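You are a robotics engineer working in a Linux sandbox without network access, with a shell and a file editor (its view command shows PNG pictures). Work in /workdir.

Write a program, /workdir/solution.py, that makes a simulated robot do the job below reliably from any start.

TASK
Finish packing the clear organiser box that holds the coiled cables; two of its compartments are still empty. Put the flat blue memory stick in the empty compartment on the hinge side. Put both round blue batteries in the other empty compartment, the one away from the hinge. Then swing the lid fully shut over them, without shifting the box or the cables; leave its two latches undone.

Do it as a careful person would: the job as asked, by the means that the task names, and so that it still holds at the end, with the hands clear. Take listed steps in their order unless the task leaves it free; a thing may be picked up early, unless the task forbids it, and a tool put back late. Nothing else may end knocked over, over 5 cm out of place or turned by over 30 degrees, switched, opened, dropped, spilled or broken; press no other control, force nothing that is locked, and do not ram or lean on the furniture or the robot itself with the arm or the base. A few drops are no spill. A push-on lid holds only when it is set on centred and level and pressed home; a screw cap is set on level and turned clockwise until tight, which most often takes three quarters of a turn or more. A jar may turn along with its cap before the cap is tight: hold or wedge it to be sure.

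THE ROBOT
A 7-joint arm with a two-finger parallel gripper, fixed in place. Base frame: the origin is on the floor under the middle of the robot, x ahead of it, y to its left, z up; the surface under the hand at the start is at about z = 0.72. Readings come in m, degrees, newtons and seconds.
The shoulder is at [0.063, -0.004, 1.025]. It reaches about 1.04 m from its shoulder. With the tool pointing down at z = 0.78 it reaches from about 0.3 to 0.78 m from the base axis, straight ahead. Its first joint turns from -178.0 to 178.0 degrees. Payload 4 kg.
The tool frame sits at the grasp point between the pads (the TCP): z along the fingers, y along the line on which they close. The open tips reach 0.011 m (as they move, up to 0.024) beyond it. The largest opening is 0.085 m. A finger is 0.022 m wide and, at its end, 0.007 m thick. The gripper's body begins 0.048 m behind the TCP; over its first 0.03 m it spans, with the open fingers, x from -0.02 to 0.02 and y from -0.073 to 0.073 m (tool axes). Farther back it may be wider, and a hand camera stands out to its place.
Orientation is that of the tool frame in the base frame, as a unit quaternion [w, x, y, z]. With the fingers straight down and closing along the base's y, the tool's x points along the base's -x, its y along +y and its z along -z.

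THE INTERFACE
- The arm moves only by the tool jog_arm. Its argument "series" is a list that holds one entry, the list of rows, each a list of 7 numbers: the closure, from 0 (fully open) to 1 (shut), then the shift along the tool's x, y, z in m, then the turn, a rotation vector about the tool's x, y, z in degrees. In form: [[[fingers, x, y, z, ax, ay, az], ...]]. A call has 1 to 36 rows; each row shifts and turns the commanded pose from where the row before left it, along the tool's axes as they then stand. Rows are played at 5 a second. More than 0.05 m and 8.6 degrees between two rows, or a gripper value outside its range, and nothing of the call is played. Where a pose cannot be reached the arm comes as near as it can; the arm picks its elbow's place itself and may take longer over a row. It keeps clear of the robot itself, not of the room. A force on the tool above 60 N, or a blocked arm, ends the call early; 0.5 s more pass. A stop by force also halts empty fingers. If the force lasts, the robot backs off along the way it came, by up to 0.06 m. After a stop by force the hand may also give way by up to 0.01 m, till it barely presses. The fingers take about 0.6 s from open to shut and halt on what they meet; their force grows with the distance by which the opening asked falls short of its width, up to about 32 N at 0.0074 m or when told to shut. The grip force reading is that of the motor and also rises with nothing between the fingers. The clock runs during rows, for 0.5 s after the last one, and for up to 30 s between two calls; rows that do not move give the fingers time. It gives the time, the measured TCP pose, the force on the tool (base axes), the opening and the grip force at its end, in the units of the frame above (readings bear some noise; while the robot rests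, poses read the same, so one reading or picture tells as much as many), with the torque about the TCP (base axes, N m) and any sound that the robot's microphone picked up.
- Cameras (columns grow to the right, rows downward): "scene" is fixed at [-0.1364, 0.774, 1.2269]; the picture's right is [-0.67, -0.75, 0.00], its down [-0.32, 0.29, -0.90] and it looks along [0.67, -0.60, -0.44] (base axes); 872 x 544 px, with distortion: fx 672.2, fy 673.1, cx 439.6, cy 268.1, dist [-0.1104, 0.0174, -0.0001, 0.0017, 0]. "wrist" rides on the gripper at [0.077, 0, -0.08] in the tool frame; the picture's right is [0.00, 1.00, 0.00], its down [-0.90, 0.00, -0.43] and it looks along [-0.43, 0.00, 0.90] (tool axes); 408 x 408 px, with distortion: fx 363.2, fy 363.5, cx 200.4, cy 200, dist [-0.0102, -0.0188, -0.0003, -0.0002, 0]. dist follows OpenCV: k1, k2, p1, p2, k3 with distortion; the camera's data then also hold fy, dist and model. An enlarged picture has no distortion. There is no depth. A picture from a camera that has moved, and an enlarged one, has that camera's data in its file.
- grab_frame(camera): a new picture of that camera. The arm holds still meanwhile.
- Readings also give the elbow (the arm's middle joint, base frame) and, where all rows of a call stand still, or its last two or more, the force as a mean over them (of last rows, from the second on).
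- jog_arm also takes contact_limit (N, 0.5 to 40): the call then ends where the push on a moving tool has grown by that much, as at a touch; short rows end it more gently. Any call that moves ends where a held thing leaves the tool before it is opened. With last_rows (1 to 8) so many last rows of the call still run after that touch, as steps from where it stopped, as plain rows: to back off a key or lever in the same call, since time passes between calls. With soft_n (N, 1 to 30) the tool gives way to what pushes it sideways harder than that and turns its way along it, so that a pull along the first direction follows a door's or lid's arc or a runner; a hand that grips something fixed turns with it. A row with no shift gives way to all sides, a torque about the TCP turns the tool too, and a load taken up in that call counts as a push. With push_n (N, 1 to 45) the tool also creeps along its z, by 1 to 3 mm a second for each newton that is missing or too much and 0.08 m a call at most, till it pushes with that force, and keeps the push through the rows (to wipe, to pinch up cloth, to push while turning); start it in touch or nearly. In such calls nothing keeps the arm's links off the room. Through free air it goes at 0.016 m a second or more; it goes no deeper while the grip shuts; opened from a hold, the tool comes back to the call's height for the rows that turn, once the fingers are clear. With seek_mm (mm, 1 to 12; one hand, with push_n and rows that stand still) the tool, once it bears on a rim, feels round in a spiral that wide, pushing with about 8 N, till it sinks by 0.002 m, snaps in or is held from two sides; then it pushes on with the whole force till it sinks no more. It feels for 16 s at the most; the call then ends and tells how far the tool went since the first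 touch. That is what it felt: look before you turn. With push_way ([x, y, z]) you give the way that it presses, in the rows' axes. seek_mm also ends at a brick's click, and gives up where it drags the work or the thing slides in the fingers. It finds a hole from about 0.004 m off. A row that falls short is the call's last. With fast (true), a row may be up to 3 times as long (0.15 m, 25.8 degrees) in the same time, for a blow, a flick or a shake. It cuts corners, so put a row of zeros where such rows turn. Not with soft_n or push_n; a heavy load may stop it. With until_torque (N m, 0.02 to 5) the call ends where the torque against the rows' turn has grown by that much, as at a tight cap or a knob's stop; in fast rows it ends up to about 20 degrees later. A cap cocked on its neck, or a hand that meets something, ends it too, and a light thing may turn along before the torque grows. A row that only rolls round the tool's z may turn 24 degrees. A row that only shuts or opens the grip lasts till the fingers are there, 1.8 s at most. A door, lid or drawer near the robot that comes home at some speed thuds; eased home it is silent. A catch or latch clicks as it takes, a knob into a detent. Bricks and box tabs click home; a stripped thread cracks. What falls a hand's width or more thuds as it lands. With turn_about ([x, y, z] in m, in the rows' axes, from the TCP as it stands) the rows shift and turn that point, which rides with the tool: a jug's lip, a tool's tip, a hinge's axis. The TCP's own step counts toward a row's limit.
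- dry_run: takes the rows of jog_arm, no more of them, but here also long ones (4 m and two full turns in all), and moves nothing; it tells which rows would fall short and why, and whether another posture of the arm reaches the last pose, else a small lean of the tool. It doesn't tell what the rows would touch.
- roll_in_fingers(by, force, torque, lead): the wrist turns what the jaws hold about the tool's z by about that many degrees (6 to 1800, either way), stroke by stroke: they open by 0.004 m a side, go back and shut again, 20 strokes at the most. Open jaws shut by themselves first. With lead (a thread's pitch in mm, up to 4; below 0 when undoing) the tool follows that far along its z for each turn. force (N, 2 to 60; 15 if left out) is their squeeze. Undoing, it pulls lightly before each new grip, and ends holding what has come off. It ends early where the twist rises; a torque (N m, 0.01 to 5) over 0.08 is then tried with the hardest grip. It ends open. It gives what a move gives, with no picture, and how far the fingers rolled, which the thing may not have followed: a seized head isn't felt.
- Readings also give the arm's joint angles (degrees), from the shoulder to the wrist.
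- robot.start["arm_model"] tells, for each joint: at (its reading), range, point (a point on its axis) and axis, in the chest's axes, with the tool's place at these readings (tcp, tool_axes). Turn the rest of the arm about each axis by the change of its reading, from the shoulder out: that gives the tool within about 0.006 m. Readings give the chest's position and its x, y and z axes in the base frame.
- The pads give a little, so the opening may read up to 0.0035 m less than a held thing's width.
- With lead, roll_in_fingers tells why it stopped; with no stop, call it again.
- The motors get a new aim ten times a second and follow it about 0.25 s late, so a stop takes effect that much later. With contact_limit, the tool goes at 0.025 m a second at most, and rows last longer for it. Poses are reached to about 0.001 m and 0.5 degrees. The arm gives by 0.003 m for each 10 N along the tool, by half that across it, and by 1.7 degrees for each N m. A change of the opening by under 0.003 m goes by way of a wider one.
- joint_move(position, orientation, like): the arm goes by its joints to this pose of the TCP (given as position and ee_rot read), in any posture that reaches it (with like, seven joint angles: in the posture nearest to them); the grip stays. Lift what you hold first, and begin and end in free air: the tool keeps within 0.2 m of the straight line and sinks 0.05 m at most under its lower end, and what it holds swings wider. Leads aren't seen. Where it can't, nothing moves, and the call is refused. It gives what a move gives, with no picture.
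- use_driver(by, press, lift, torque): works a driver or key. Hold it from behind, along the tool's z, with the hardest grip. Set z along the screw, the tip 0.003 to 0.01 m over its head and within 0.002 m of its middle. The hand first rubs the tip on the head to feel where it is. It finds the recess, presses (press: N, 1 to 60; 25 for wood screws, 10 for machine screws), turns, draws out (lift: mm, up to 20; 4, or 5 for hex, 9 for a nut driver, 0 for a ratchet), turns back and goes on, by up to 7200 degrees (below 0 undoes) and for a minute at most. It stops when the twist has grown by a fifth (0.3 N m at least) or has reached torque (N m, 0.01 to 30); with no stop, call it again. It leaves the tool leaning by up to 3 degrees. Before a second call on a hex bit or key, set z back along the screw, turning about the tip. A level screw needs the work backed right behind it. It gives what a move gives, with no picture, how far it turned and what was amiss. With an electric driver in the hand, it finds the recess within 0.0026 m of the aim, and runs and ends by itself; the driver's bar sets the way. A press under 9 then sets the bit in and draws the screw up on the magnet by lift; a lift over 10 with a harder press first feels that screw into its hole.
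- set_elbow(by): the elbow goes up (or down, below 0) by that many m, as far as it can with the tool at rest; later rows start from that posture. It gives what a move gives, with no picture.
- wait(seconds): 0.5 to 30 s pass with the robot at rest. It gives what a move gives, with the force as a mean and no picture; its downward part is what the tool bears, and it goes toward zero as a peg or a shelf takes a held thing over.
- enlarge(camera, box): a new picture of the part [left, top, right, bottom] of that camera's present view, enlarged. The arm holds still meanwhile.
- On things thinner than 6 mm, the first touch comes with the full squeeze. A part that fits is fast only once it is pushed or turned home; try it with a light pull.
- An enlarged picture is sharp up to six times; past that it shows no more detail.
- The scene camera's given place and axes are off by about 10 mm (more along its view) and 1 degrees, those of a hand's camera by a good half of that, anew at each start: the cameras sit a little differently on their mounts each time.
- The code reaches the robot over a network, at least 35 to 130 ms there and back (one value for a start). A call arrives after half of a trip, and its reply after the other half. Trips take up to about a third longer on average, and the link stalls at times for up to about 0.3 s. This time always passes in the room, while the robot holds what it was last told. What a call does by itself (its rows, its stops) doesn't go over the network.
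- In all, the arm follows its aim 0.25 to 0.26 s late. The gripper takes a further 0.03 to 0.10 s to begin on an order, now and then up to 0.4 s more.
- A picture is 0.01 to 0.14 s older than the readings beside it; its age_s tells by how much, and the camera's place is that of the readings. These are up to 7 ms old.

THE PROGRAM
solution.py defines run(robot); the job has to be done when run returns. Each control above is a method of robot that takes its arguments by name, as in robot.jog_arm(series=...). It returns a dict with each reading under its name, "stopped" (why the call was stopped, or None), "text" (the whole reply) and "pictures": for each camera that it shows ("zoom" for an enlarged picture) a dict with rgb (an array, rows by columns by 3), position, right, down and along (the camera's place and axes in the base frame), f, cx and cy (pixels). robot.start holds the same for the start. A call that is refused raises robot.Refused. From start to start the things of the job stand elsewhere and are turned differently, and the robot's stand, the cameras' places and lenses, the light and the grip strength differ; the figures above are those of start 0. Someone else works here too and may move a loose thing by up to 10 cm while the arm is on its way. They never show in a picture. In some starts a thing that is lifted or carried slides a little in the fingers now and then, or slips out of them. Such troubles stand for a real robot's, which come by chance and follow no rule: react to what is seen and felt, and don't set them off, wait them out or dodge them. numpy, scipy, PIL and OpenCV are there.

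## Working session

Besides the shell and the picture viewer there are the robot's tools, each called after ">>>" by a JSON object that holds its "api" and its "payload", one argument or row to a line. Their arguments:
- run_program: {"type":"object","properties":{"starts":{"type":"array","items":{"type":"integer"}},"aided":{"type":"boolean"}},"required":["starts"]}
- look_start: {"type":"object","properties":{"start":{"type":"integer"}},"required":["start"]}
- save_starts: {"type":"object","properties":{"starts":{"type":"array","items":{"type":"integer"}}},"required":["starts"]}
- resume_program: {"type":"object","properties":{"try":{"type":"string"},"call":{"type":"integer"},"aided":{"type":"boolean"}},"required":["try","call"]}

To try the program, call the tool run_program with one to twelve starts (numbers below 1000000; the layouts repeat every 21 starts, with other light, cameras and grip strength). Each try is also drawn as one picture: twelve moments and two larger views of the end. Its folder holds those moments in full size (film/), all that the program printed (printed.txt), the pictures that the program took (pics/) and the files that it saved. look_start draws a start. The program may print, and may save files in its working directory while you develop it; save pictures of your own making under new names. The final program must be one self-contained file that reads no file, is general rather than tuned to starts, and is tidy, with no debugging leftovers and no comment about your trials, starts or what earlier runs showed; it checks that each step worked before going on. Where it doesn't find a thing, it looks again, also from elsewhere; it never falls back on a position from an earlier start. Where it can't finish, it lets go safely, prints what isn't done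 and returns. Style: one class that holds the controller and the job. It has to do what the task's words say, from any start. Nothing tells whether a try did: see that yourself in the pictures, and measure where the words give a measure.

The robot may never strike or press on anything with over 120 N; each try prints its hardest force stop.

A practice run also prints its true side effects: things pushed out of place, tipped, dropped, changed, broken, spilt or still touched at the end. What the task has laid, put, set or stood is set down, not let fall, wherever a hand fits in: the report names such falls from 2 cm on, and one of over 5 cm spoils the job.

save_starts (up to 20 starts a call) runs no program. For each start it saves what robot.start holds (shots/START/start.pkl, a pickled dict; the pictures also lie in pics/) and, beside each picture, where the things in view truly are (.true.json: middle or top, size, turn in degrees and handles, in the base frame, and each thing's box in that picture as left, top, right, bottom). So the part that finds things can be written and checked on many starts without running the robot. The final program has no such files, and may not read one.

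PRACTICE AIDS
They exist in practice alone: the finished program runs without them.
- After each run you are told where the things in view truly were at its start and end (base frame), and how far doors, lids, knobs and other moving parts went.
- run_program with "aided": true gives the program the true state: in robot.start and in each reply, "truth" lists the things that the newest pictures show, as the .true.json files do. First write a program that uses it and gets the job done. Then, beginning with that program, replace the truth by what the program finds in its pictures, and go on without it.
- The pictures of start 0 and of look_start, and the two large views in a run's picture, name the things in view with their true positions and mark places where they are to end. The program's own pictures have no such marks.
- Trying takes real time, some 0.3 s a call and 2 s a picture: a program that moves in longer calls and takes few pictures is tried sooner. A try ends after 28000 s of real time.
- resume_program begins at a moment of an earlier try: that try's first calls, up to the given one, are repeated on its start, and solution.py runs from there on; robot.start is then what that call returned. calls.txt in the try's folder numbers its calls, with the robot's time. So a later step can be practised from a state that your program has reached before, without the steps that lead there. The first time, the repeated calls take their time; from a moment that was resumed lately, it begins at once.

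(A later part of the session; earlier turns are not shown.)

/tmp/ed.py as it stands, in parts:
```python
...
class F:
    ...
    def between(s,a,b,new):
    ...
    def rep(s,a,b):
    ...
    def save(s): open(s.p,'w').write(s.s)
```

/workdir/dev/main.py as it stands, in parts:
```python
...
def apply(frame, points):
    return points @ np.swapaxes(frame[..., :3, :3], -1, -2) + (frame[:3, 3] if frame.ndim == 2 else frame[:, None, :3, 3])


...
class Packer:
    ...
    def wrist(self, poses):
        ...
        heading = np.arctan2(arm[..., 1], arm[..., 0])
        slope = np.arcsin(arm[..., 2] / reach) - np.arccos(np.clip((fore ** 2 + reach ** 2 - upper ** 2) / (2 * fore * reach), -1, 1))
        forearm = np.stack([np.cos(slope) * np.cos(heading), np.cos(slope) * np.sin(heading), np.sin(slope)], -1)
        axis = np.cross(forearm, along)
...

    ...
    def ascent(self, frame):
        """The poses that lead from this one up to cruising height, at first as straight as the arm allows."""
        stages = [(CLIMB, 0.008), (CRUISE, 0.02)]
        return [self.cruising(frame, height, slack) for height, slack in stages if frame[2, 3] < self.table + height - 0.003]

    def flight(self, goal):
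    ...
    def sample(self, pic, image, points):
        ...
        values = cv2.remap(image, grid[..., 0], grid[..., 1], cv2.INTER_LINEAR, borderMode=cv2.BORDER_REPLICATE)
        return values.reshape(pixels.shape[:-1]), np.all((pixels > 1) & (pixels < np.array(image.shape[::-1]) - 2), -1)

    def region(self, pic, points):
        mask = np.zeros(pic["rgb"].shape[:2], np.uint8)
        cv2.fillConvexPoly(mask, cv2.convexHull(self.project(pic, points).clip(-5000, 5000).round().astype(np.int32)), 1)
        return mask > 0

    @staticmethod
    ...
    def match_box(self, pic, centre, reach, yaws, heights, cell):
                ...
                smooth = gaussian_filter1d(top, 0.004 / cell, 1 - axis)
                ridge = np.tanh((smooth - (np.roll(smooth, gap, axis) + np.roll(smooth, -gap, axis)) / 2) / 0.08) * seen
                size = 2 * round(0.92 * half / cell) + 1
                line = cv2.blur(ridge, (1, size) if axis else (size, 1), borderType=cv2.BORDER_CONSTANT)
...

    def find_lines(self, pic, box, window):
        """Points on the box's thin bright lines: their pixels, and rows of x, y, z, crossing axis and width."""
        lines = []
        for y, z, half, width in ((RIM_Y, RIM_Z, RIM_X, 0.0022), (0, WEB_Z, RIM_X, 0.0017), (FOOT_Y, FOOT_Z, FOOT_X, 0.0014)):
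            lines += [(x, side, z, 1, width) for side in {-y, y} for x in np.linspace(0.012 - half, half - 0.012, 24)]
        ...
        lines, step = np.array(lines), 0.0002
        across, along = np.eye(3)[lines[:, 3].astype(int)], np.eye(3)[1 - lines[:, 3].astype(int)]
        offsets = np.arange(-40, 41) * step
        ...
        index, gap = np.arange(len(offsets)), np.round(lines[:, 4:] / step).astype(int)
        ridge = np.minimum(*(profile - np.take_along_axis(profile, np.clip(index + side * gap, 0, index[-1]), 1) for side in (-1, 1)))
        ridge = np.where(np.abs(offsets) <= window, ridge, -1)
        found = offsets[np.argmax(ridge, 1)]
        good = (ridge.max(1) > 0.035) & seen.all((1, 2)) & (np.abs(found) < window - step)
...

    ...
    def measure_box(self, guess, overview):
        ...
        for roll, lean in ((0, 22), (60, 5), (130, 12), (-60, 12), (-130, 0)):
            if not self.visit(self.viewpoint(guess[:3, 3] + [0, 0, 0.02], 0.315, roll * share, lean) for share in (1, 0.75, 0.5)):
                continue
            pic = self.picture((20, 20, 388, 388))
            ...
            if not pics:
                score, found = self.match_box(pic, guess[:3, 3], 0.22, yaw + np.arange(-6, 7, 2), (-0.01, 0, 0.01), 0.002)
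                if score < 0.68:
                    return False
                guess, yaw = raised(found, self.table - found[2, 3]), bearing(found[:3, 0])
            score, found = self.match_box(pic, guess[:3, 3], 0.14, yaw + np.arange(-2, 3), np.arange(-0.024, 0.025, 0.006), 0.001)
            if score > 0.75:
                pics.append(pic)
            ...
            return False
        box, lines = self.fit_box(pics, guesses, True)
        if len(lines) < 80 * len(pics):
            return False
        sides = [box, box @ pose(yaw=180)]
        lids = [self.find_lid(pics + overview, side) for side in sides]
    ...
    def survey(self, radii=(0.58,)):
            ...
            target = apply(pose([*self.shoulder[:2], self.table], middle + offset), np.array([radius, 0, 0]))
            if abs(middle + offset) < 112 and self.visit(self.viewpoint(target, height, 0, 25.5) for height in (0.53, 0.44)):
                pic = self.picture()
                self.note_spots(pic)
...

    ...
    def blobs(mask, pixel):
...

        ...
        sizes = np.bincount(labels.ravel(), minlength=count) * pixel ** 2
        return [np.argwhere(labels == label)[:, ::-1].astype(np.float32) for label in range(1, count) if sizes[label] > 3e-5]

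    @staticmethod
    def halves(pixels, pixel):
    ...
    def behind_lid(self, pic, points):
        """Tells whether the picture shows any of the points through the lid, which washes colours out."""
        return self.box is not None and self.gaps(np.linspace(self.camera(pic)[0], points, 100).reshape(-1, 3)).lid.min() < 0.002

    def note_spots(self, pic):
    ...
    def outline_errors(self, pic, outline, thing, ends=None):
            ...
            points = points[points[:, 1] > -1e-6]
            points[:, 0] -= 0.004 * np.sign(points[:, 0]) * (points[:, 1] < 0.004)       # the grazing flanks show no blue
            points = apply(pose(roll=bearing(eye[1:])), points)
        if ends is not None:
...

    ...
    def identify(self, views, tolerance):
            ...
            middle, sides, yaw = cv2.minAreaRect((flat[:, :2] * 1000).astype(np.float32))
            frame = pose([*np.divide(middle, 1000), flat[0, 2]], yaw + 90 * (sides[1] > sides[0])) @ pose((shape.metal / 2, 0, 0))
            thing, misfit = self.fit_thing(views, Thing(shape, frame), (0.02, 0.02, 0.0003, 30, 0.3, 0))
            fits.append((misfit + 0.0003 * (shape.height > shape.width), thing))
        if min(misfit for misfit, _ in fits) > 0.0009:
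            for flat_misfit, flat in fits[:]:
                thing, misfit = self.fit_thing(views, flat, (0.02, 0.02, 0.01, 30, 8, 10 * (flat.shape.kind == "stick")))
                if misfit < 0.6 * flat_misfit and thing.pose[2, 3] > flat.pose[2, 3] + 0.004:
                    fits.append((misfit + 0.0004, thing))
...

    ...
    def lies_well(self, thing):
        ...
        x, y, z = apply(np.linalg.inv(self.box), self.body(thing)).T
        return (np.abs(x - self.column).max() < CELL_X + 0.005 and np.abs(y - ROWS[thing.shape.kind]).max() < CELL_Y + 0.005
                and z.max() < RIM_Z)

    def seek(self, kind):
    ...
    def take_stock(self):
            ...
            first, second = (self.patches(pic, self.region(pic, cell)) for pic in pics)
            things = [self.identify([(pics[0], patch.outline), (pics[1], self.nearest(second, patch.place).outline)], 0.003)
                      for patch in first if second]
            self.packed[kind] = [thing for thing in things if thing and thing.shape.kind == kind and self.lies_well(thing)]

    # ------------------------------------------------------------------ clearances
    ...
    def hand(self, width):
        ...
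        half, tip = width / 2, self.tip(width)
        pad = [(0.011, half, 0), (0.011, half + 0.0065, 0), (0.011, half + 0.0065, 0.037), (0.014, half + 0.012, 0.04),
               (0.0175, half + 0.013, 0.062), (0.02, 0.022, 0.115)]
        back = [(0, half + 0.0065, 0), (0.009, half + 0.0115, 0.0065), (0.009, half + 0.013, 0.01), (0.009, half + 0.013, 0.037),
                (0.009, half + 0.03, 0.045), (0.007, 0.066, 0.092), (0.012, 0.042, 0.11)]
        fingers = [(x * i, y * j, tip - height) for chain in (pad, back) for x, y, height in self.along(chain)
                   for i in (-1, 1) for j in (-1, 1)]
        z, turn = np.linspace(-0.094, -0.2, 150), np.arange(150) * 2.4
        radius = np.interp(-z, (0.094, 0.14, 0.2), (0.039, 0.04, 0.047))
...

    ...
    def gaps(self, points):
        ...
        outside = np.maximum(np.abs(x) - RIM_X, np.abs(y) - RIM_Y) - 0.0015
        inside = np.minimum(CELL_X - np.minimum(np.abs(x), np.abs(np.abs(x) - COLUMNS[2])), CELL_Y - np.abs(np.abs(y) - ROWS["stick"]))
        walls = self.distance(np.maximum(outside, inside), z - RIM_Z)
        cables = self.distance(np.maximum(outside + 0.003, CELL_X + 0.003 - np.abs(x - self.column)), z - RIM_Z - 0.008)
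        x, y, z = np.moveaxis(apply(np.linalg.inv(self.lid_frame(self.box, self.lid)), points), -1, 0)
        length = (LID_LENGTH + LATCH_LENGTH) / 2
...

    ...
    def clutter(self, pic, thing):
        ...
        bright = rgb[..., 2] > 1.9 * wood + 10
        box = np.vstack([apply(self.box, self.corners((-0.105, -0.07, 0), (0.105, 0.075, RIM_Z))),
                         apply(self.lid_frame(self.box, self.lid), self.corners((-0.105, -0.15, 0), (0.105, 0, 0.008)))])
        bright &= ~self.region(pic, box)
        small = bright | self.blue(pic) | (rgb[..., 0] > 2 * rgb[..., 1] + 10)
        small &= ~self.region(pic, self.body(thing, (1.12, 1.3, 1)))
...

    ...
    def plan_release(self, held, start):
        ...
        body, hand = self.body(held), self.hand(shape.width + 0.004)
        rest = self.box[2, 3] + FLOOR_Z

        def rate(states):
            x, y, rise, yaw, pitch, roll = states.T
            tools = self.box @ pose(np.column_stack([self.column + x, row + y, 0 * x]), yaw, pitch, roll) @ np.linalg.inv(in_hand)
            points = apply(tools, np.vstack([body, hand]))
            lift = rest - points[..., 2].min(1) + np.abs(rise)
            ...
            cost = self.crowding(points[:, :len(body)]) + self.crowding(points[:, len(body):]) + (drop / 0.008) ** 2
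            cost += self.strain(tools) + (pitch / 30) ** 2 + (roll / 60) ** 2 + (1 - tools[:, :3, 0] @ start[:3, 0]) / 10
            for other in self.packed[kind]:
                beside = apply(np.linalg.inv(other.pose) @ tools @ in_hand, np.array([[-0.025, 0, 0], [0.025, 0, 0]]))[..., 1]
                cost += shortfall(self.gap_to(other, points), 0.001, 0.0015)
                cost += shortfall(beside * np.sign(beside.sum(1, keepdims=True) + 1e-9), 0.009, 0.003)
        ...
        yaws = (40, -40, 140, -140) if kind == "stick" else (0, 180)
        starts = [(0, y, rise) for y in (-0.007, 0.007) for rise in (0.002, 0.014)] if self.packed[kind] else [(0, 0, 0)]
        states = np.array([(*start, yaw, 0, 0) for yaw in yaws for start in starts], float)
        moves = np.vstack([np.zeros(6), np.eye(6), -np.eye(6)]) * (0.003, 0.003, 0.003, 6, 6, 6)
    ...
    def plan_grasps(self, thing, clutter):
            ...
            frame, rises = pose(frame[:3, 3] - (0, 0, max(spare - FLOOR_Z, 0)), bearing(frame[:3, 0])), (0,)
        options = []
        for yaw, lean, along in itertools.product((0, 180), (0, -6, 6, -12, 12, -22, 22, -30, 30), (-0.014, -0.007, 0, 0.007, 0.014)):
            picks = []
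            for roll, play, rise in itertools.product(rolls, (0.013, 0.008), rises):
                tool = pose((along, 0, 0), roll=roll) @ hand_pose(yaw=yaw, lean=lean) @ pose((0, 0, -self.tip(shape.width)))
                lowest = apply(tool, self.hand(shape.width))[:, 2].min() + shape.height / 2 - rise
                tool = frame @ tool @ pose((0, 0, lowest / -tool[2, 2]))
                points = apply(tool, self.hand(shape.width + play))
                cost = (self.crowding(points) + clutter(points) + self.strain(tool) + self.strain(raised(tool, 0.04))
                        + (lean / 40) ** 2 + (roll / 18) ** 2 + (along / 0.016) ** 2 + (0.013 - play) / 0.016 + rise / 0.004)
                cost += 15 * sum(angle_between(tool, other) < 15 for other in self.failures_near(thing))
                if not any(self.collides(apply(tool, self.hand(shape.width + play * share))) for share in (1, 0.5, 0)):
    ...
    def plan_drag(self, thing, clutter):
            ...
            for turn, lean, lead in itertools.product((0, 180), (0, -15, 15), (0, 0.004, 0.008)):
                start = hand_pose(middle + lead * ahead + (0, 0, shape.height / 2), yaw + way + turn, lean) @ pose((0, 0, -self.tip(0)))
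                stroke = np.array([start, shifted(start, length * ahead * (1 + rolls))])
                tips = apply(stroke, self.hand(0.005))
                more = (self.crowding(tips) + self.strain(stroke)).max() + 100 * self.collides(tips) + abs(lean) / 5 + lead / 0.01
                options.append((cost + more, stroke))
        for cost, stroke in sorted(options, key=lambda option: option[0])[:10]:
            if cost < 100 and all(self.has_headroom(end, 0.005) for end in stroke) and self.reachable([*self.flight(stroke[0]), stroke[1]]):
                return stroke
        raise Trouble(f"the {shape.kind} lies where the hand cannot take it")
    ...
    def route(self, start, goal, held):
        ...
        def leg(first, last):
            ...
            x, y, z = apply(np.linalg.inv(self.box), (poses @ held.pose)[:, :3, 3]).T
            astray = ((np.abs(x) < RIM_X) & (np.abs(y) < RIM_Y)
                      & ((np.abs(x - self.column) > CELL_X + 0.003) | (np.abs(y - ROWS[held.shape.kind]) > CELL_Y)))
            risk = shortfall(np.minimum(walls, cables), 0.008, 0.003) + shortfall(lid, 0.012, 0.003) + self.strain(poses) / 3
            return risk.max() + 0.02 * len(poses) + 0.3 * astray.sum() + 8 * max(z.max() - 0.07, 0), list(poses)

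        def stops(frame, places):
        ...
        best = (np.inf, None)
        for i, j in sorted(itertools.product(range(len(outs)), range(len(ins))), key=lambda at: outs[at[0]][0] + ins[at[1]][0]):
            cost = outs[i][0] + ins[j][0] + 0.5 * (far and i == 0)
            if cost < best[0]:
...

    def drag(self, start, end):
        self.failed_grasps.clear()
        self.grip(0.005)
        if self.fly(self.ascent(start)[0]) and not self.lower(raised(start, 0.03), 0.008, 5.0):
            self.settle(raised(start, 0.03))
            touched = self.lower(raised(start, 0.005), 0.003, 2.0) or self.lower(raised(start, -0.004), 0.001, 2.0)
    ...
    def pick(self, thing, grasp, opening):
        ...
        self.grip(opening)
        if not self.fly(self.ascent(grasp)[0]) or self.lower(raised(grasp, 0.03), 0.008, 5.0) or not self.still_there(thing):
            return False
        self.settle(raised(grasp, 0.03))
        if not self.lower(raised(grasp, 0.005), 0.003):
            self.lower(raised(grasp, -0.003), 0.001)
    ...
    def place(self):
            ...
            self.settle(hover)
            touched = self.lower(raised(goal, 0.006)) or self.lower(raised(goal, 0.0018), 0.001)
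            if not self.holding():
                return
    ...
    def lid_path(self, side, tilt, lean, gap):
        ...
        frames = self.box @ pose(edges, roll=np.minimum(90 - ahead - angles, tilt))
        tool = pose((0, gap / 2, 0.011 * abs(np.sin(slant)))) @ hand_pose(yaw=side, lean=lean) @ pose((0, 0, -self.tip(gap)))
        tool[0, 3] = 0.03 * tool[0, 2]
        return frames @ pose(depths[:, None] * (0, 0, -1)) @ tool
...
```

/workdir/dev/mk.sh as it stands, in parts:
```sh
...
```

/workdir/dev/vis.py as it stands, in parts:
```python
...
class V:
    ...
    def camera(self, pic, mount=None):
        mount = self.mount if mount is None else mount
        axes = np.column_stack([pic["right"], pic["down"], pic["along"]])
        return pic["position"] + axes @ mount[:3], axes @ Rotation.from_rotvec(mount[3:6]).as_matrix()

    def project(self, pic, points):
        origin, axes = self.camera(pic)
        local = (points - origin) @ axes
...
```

```bash
cd /workdir/dev; cat ed.py; cat > e7.py <<'E'
from ed import F
m=F('main.py')
m.rep('''                score, found = self.match_box(pic, guess[:3, 3], 0.22, yaw + np.arange(-6, 7, 2), (-0.01, 0, 0.01), 0.002)
''','''                yaws = yaw + np.r_[-6:7:2, 84:97:2]
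                score, found = self.match_box(pic, guess[:3, 3], 0.22, yaws, (-0.01, 0, 0.01), 0.002)
''')
m.rep('''        box, lines = self.fit_box(pics, guesses, True)
        if len(lines) < 80 * len(pics):
            return False
''','''        mount = self.mount
        box, lines = self.fit_box(pics, guesses, True)
        if len(lines) < 80 * len(pics):
            self.mount = mount
            return False
''')
m.rep('''            touched = self.lower(raised(goal, 0.006)) or self.lower(raised(goal, 0.0018), 0.001)
''','''            play = 0 if self.packed[self.held.shape.kind] else 0.0018       # fingers that open on the floor drag the box
            touched = self.lower(raised(goal, 0.006)) or self.lower(raised(goal, play), 0.001)
''')
E
PYTHONPATH=. python3 e7.py; awk 'length>120' main.py | wc -l; awk 'length>120 {print FILENAME":"FNR": "length}' main.py | tr '\n' ' '
```

```text
import sys
class F:
    def __init__(s,p): s.p='/workdir/dev/'+p; s.s=open(s.p).read()
    def between(s,a,b,new):
        i=s.s.index(a); j=s.s.index(b,i); s.s=s.s[:i]+new+s.s[j:]; s.save()
    def rep(s,a,b):
        assert s.s.count(a)==1,(a,s.s.count(a)); s.s=s.s.replace(a,b); s.save()
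    def save(s): open(s.p,'w').write(s.s)
36
main.py:63: 122 main.py:164: 134 main.py:220: 125 main.py:306: 121 main.py:362: 126 main.py:364: 130 main.py:374: 134 main.py:447: 130 main.py:457: 130 main.py:488: 125 main.py:534: 125 main.py:564: 129 main.py:580: 122 main.py:615: 130 main.py:620: 121 main.py:679: 124 main.py:721: 124 main.py:723: 123 main.py:749: 129 main.py:770: 135 main.py:808: 121 main.py:839: 130 main.py:846: 121 main.py:848: 126 main.py:856: 121 main.py:874: 134 main.py:877: 124 main.py:882: 125 main.py:922: 136 main.py:925: 130 main.py:928: 140 main.py:963: 125 main.py:975: 128 main.py:1016: 125 main.py:1090: 121 main.py:1141: 125 
```

```bash
cd /workdir/dev; cat > e8.py <<'E'
from ed import F
m=F('main.py')
m.rep('''            play = 0 if self.packed[self.held.shape.kind] else 0.0018       # fingers that open on the floor drag the box
            touched = self.lower(raised(goal, 0.006)) or self.lower(raised(goal, play), 0.001)
''','''            lowest = apply(goal, self.laden(self.held))[:, 2].min() - self.table - FLOOR_Z
            play = max(0.0018 - lowest, 0)             # fingers that open on the box's floor would drag it along
            touched = self.lower(raised(goal, 0.006)) or self.lower(raised(goal, play), 0.001)
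''')
m.rep('''    return points @ np.swapaxes(frame[..., :3, :3], -1, -2) + (frame[:3, 3] if frame.ndim == 2 else frame[:, None, :3, 3])
''','''    origin = frame[:3, 3] if frame.ndim == 2 else frame[:, None, :3, 3]
    return points @ np.swapaxes(frame[..., :3, :3], -1, -2) + origin
''')
m.rep('''        slope = np.arcsin(arm[..., 2] / reach) - np.arccos(np.clip((fore ** 2 + reach ** 2 - upper ** 2) / (2 * fore * reach), -1, 1))
''','''        corner = np.arccos(np.clip((fore ** 2 + reach ** 2 - upper ** 2) / (2 * fore * reach), -1, 1))
        slope = np.arcsin(arm[..., 2] / reach) - corner
''')
m.rep('''        stages = [(CLIMB, 0.008), (CRUISE, 0.02)]
        return [self.cruising(frame, height, slack) for height, slack in stages if frame[2, 3] < self.table + height - 0.003]
''','''        return [self.cruising(frame, height, slack) for height, slack in ((CLIMB, 0.008), (CRUISE, 0.02))
                if frame[2, 3] < self.table + height - 0.003]
''')
m.rep('''        return values.reshape(pixels.shape[:-1]), np.all((pixels > 1) & (pixels < np.array(image.shape[::-1]) - 2), -1)
''','''        seen = np.all((pixels > 1) & (pixels < np.array(image.shape[::-1]) - 2), -1)
        return values.reshape(pixels.shape[:-1]), seen
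''')
m.rep('''        mask = np.zeros(pic["rgb"].shape[:2], np.uint8)
        cv2.fillConvexPoly(mask, cv2.convexHull(self.project(pic, points).clip(-5000, 5000).round().astype(np.int32)), 1)
        return mask > 0
''','''        hull = cv2.convexHull(self.project(pic, points).clip(-5000, 5000).round().astype(np.int32))
        return cv2.fillConvexPoly(np.zeros(pic["rgb"].shape[:2], np.uint8), hull, 1) > 0
''')
m.rep('''                ridge = np.tanh((smooth - (np.roll(smooth, gap, axis) + np.roll(smooth, -gap, axis)) / 2) / 0.08) * seen
''','''                beside = (np.roll(smooth, gap, axis) + np.roll(smooth, -gap, axis)) / 2
                ridge = np.tanh((smooth - beside) / 0.08) * seen
''')
m.between('''        lines = []
        for y, z, half, width in''','''        across, along = np.eye''','''        lengthwise = ((RIM_Y, RIM_Z, RIM_X, 0.0022), (0, WEB_Z, RIM_X, 0.0017), (FOOT_Y, FOOT_Z, FOOT_X, 0.0014))
        crosswise = ((RIM_X, RIM_Z, RIM_Y, 0.0022), (WEB_X, WEB_Z, RIM_Y, 0.0017), (FOOT_X, FOOT_Z, FOOT_Y, 0.0014))
        lines = [(x, side, z, 1, width) for y, z, half, width in lengthwise
                 for side in {-y, y} for x in np.linspace(0.012 - half, half - 0.012, 24)]
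        lines += [(side, y, z, 0, width) for x, z, half, width in crosswise
                  for side in (-x, x) for y in np.linspace(0.012 - half, half - 0.012, 16)]
        lines, step = np.array(lines), 0.0002
''')
m.rep('''        ridge = np.minimum(*(profile - np.take_along_axis(profile, np.clip(index + side * gap, 0, index[-1]), 1) for side in (-1, 1)))
        ridge = np.where(np.abs(offsets) <= window, ridge, -1)
''','''        beside = [np.take_along_axis(profile, np.clip(index + side * gap, 0, index[-1]), 1) for side in (-1, 1)]
        ridge = np.where(np.abs(offsets) <= window, profile - np.maximum(*beside), -1)
''')
m.rep('''            if not self.visit(self.viewpoint(guess[:3, 3] + [0, 0, 0.02], 0.315, roll * share, lean) for share in (1, 0.75, 0.5)):
''','''            target = guess[:3, 3] + [0, 0, 0.02]
            if not self.visit(self.viewpoint(target, 0.315, roll * share, lean) for share in (1, 0.75, 0.5)):
''')
m.rep('''            score, found = self.match_box(pic, guess[:3, 3], 0.14, yaw + np.arange(-2, 3), np.arange(-0.024, 0.025, 0.006), 0.001)
''','''            yaws, heights = yaw + np.arange(-2, 3), np.arange(-0.024, 0.025, 0.006)
            score, found = self.match_box(pic, guess[:3, 3], 0.14, yaws, heights, 0.001)
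''')
m.rep('''            if abs(middle + offset) < 112 and self.visit(self.viewpoint(target, height, 0, 25.5) for height in (0.53, 0.44)):
''','''            viewpoints = [self.viewpoint(target, height, 0, 25.5) for height in (0.53, 0.44)]
            if abs(middle + offset) < 112 and self.visit(viewpoints):
''')
m.rep('''        return [np.argwhere(labels == label)[:, ::-1].astype(np.float32) for label in range(1, count) if sizes[label] > 3e-5]
''','''        return [np.argwhere(labels == label)[:, ::-1].astype(np.float32)
                for label in range(1, count) if sizes[label] > 3e-5]
''')
m.rep('''        return self.box is not None and self.gaps(np.linspace(self.camera(pic)[0], points, 100).reshape(-1, 3)).lid.min() < 0.002
''','''        rays = np.linspace(self.camera(pic)[0], points, 100).reshape(-1, 3)
        return self.box is not None and self.gaps(rays).lid.min() < 0.002
''')
m.rep('''            points[:, 0] -= 0.004 * np.sign(points[:, 0]) * (points[:, 1] < 0.004)       # the grazing flanks show no blue
''','''            points[:, 0] -= 0.004 * np.sign(points[:, 0]) * (points[:, 1] < 0.004)     # grazing flanks show no blue
''')
m.rep('''            frame = pose([*np.divide(middle, 1000), flat[0, 2]], yaw + 90 * (sides[1] > sides[0])) @ pose((shape.metal / 2, 0, 0))
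            thing, misfit = self.fit_thing(views, Thing(shape, frame), (0.02, 0.02, 0.0003, 30, 0.3, 0))
''','''            frame = pose([*np.divide(middle, 1000), flat[0, 2]], yaw + 90 * (sides[1] > sides[0]))
            start = Thing(shape, frame @ pose((shape.metal / 2, 0, 0)))
            thing, misfit = self.fit_thing(views, start, (0.02, 0.02, 0.0003, 30, 0.3, 0))
''')
m.rep('''                thing, misfit = self.fit_thing(views, flat, (0.02, 0.02, 0.01, 30, 8, 10 * (flat.shape.kind == "stick")))
''','''                roll = 10 if flat.shape.kind == "stick" else 0
                thing, misfit = self.fit_thing(views, flat, (0.02, 0.02, 0.01, 30, 8, roll))
''')
m.rep('''        return (np.abs(x - self.column).max() < CELL_X + 0.005 and np.abs(y - ROWS[thing.shape.kind]).max() < CELL_Y + 0.005
                and z.max() < RIM_Z)
''','''        return (np.abs(x - self.column).max() < CELL_X + 0.005 and z.max() < RIM_Z
                and np.abs(y - ROWS[thing.shape.kind]).max() < CELL_Y + 0.005)
''')
m.rep('''            things = [self.identify([(pics[0], patch.outline), (pics[1], self.nearest(second, patch.place).outline)], 0.003)
                      for patch in first if second]
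            self.packed[kind] = [thing for thing in things if thing and thing.shape.kind == kind and self.lies_well(thing)]
''','''            pairs = [(patch.outline, self.nearest(second, patch.place).outline) for patch in first if second]
            things = filter(None, (self.identify(list(zip(pics, outlines)), 0.003) for outlines in pairs))
            self.packed[kind] = [thing for thing in things if thing.shape.kind == kind and self.lies_well(thing)]
''')
m.between('''        pad = [(0.011, half, 0)''','''        z, turn = np.linspace''','''        pad = [(0.011, half, 0), (0.011, half + 0.0065, 0), (0.011, half + 0.0065, 0.037),
               (0.014, half + 0.012, 0.04), (0.0175, half + 0.013, 0.062), (0.02, 0.022, 0.115)]
        back = [(0, half + 0.0065, 0), (0.009, half + 0.0115, 0.0065), (0.009, half + 0.013, 0.01),
                (0.009, half + 0.013, 0.037), (0.009, half + 0.03, 0.045), (0.007, 0.066, 0.092), (0.012, 0.042, 0.11)]
        fingers = [(x * i, y * j, tip - height) for chain in (pad, back) for x, y, height in self.along(chain)
                   for i in (-1, 1) for j in (-1, 1)]
''')
m.rep('''        inside = np.minimum(CELL_X - np.minimum(np.abs(x), np.abs(np.abs(x) - COLUMNS[2])), CELL_Y - np.abs(np.abs(y) - ROWS["stick"]))
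''','''        inside = np.minimum(CELL_X - np.minimum(np.abs(x), np.abs(np.abs(x) - COLUMNS[2])),
                            CELL_Y - np.abs(np.abs(y) - ROWS["stick"]))
''')
m.rep('''        cables = self.distance(np.maximum(outside + 0.003, CELL_X + 0.003 - np.abs(x - self.column)), z - RIM_Z - 0.008)
''','''        cables = self.distance(np.maximum(outside, CELL_X - np.abs(x - self.column)) + 0.003, z - RIM_Z - 0.008)
''')
m.rep('''        box = np.vstack([apply(self.box, self.corners((-0.105, -0.07, 0), (0.105, 0.075, RIM_Z))),
                         apply(self.lid_frame(self.box, self.lid), self.corners((-0.105, -0.15, 0), (0.105, 0, 0.008)))])
        bright &= ~self.region(pic, box)
''','''        tray = apply(self.box, self.corners((-0.105, -0.07, 0), (0.105, 0.075, RIM_Z)))
        lid = apply(self.lid_frame(self.box, self.lid), self.corners((-0.105, -0.15, 0), (0.105, 0, 0.008)))
        bright &= ~self.region(pic, np.vstack([tray, lid]))
''')
m.rep('''            tools = self.box @ pose(np.column_stack([self.column + x, row + y, 0 * x]), yaw, pitch, roll) @ np.linalg.inv(in_hand)
''','''            places = np.column_stack([self.column + x, row + y, 0 * x])
            tools = self.box @ pose(places, yaw, pitch, roll) @ np.linalg.inv(in_hand)
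''')
m.rep('''            cost += self.strain(tools) + (pitch / 30) ** 2 + (roll / 60) ** 2 + (1 - tools[:, :3, 0] @ start[:3, 0]) / 10
''','''            cost += self.strain(tools) + (pitch / 30) ** 2 + (roll / 60) ** 2
            cost += (1 - tools[:, :3, 0] @ start[:3, 0]) / 10
''')
m.rep('''                beside = apply(np.linalg.inv(other.pose) @ tools @ in_hand, np.array([[-0.025, 0, 0], [0.025, 0, 0]]))[..., 1]
''','''                beside = apply(np.linalg.inv(other.pose) @ tools @ in_hand, ends)[..., 1]
''')
m.rep('''        rest = self.box[2, 3] + FLOOR_Z
''','''        ends, rest = np.array([[-0.025, 0, 0], [0.025, 0, 0]]), self.box[2, 3] + FLOOR_Z
''')
m.rep('''        starts = [(0, y, rise) for y in (-0.007, 0.007) for rise in (0.002, 0.014)] if self.packed[kind] else [(0, 0, 0)]
''','''        starts = list(itertools.product((0,), (-0.007, 0.007), (0.002, 0.014))) if self.packed[kind] else [(0, 0, 0)]
''')
m.rep('''        options = []
        for yaw, lean, along in itertools.product((0, 180), (0, -6, 6, -12, 12, -22, 22, -30, 30), (-0.014, -0.007, 0, 0.007, 0.014)):
            picks = []
            for roll, play, rise in itertools.product(rolls, (0.013, 0.008), rises):
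                tool = pose((along, 0, 0), roll=roll) @ hand_pose(yaw=yaw, lean=lean) @ pose((0, 0, -self.tip(shape.width)))
''','''        leans, tips = (0, -6, 6, -12, 12, -22, 22, -30, 30), pose((0, 0, -self.tip(shape.width)))
        options = []
        for yaw, lean, along in itertools.product((0, 180), leans, (-0.014, -0.007, 0, 0.007, 0.014)):
            picks = []
            for roll, play, rise in itertools.product(rolls, (0.013, 0.008), rises):
                tool = pose((along, 0, 0), roll=roll) @ hand_pose(yaw=yaw, lean=lean) @ tips
''')
m.rep('''                cost = (self.crowding(points) + clutter(points) + self.strain(tool) + self.strain(raised(tool, 0.04))
                        + (lean / 40) ** 2 + (roll / 18) ** 2 + (along / 0.016) ** 2 + (0.013 - play) / 0.016 + rise / 0.004)
''','''                cost = self.crowding(points) + clutter(points) + self.strain(tool) + self.strain(raised(tool, 0.04))
                cost += (lean / 40) ** 2 + (roll / 18) ** 2 + (along / 0.016) ** 2
                cost += (0.013 - play) / 0.016 + rise / 0.004
''')
m.rep('''                start = hand_pose(middle + lead * ahead + (0, 0, shape.height / 2), yaw + way + turn, lean) @ pose((0, 0, -self.tip(0)))
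''','''                top = middle + lead * ahead + (0, 0, shape.height / 2)
                start = hand_pose(top, yaw + way + turn, lean) @ pose((0, 0, -self.tip(0)))
''')
m.rep('''                more = (self.crowding(tips) + self.strain(stroke)).max() + 100 * self.collides(tips) + abs(lean) / 5 + lead / 0.01
                options.append((cost + more, stroke))
''','''                more = (self.crowding(tips) + self.strain(stroke)).max() + 100 * self.collides(tips)
                options.append((cost + more + abs(lean) / 5 + lead / 0.01, stroke))
''')
m.rep('''            if cost < 100 and all(self.has_headroom(end, 0.005) for end in stroke) and self.reachable([*self.flight(stroke[0]), stroke[1]]):
''','''            if (cost < 100 and all(self.has_headroom(end, 0.005) for end in stroke)
                    and self.reachable([*self.flight(stroke[0]), stroke[1]])):
''')
m.rep('''            astray = ((np.abs(x) < RIM_X) & (np.abs(y) < RIM_Y)
                      & ((np.abs(x - self.column) > CELL_X + 0.003) | (np.abs(y - ROWS[held.shape.kind]) > CELL_Y)))
            risk = shortfall(np.minimum(walls, cables), 0.008, 0.003) + shortfall(lid, 0.012, 0.003) + self.strain(poses) / 3
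''','''            astray = ((np.abs(x) < RIM_X) & (np.abs(y) < RIM_Y)
                      & ((np.abs(x - self.column) > CELL_X + 0.003) | (np.abs(y - ROWS[held.shape.kind]) > CELL_Y)))
            risk = shortfall(np.minimum(walls, cables), 0.008, 0.003) + shortfall(lid, 0.012, 0.003)
            risk += self.strain(poses) / 3
''')
m.rep('''        for i, j in sorted(itertools.product(range(len(outs)), range(len(ins))), key=lambda at: outs[at[0]][0] + ins[at[1]][0]):
''','''        for i, j in sorted(np.ndindex(len(outs), len(ins)), key=lambda at: outs[at[0]][0] + ins[at[1]][0]):
''')
m.rep('''        if not self.fly(self.ascent(grasp)[0]) or self.lower(raised(grasp, 0.03), 0.008, 5.0) or not self.still_there(thing):
            return False
        self.settle(raised(grasp, 0.03))
''','''        if not self.approach(grasp) or not self.still_there(thing):
            return False
        self.settle(raised(grasp, 0.03))
''')
m.rep('''    def drag(self, start, end):
        self.failed_grasps.clear()
        self.grip(0.005)
        if self.fly(self.ascent(start)[0]) and not self.lower(raised(start, 0.03), 0.008, 5.0):
''','''    def approach(self, goal):
        """Takes the empty hand to just over the goal; tells whether it got there without touching anything."""
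        return self.fly(self.ascent(goal)[0]) and not self.lower(raised(goal, 0.03), 0.008, 5.0)

    def drag(self, start, end):
        """Sets the fingertips on top of a thing and draws it along."""
        self.failed_grasps.clear()
        self.grip(0.005)
        if self.approach(start):
''')
m.rep('''        tool = pose((0, gap / 2, 0.011 * abs(np.sin(slant)))) @ hand_pose(yaw=side, lean=lean) @ pose((0, 0, -self.tip(gap)))
''','''        tool = hand_pose((0, gap / 2, 0.011 * abs(np.sin(slant))), side, lean) @ pose((0, 0, -self.tip(gap)))
''')
E
PYTHONPATH=. python3 e8.py; awk 'length>120 {print FNR": "$0}' main.py; python3 -m py_compile main.py; wc -l main.py; grep -n -A1 "^    def \|^def " main.py | grep -B1 -v '"""' | grep "def " | sed 's/ *def //' | cut -d'(' -f1 | tr '\n' ' '
```

```text
1257 main.py
48:pose 57:hand_pose 62:apply 67:shifted 71:raised 75:angle_between 79:bearing 83:softened 88:shortfall 94:__init__ 115:take 121:rows 133:follow 141:settle 147:lower 154:grip 158:wrist 175:strain 183:attitude 192:sweep 205:reachable 212:cruising 219:ascent 224:flight 229:fly 236:visit 243:untwist 258:picture 266:close_up 274:camera 280:project 291:on_plane 299:sample 307:region 312:shade 316:corners 320:grid 324:viewpoint 329:look_down 340:match_box 362:find_lines 384:line_errors 388:fit_box 410:refresh_box 418:box_in_place 422:lid_frame 426:find_lid 440:empty_column 447:measure_box 486:survey 500:find_box 510:surface 521:body 525:blue 532:blobs 545:halves 559:patches 570:behind_lid 575:note_spots 584:outline_errors 596:fit_thing 608:metal_shows 617:identify 637:right_way_round 646:stereo 659:nearest 662:inspect 684:is_packed 687:lies_well 693:seek 716:take_stock 739:tip 744:along 749:prism 755:hand 773:distance 777:gaps 791:crowding 795:collides 799:has_headroom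 805:in_box 808:gap_to 812:clutter 842:plan_release 881:plan_grasps 911:failures_near 914:choose_grasp 925:plan_drag 951:gripped 959:laden 962:hovering 966:route 1003:outline_near 1009:still_there 1021:approach 1025:drag 1035:pick 1060:holding 1068:follow_slide 1081:carry 1090:release 1097:place 1124:put_back 1131:pack 1149:withdraw 1155:lid_path 1170:look_at_lid 1182:swing_lid 1205:press_lid 1218:shut_lid 1228:missing 1232:let_go 1240:run 1256:run 
```

```bash
cd /workdir/dev; cat > e9.py <<'E'
from ed import F
import re
m=F('main.py')
docs={
'apply':'The points, given in a frame or in each of a stack of frames, in the outer frame.',
'take':'Notes the readings of a reply.',
'rows':'Rows for jog_arm that lead through the poses in steps of at most this length and turn.',
'settle':'Corrects the arm\'s small tracking error at a pose.',
'reachable':'Tells by a dry run whether the arm can follow the poses from where it is.',
'camera':'The corrected place and axes of the camera that took a picture.',
'on_plane':'Where the rays of these pixels meet a level plane.',
'region':'A mask of the part of the picture that the points span.',
'line_errors':'How far each marked pixel lies beside its line of the box.',
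'crowding':'A cost for points that come close to the box, the cables or the lid.',
'laden':'Points on the hand and on the thing that it holds, in the tool\'s frame.',
'release':'Opens just far enough to free the thing, and draws the fingers out.',
'swing_lid':'Takes the lid\'s free edge between the open fingers and eases it down onto the box.',
'let_go':'Sets down whatever is held and takes the hand clear.',
}
for name,doc in docs.items():
    pat=re.compile(r'^( *)def %s\(.*\):\n'%name,re.M); hit=pat.findall(m.s); assert len(hit)==1,name
    m.s=pat.sub(lambda k:k.group(0)+k.group(1)+'    """'+doc+'"""\n',m.s)
m.save()
E
PYTHONPATH=. python3 e9.py; cd ..; dev/mk.sh; python3 - <<'E'
import ast,re
src=open('/workdir/dev/main.py').read(); t=ast.parse(src)
names=[n.id for n in ast.walk(t) if isinstance(n,ast.Name) and isinstance(n.ctx,ast.Load)]+[n.attr for n in ast.walk(t) if isinstance(n,ast.Attribute)]
for n in ast.walk(t):
    if isinstance(n,ast.FunctionDef):
        if n.name not in names and n.name!='__init__': print('unused def',n.name)
        st={x.id for x in ast.walk(n) if isinstance(x,ast.Name) and isinstance(x.ctx,ast.Store)}|{a.arg for a in n.args.args}
        ld={x.id for x in ast.walk(n) if isinstance(x,ast.Name) and isinstance(x.ctx,ast.Load)}
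        u=st-ld-{'_'}
        if u: print(n.name,u)
for n in t.body:
    if isinstance(n,ast.Assign):
        for x in ast.walk(n.targets[0]):
            if isinstance(x,ast.Name) and x.id not in names: print('unused const',x.id)
E
```

```text
lid_frame {'self'}
```

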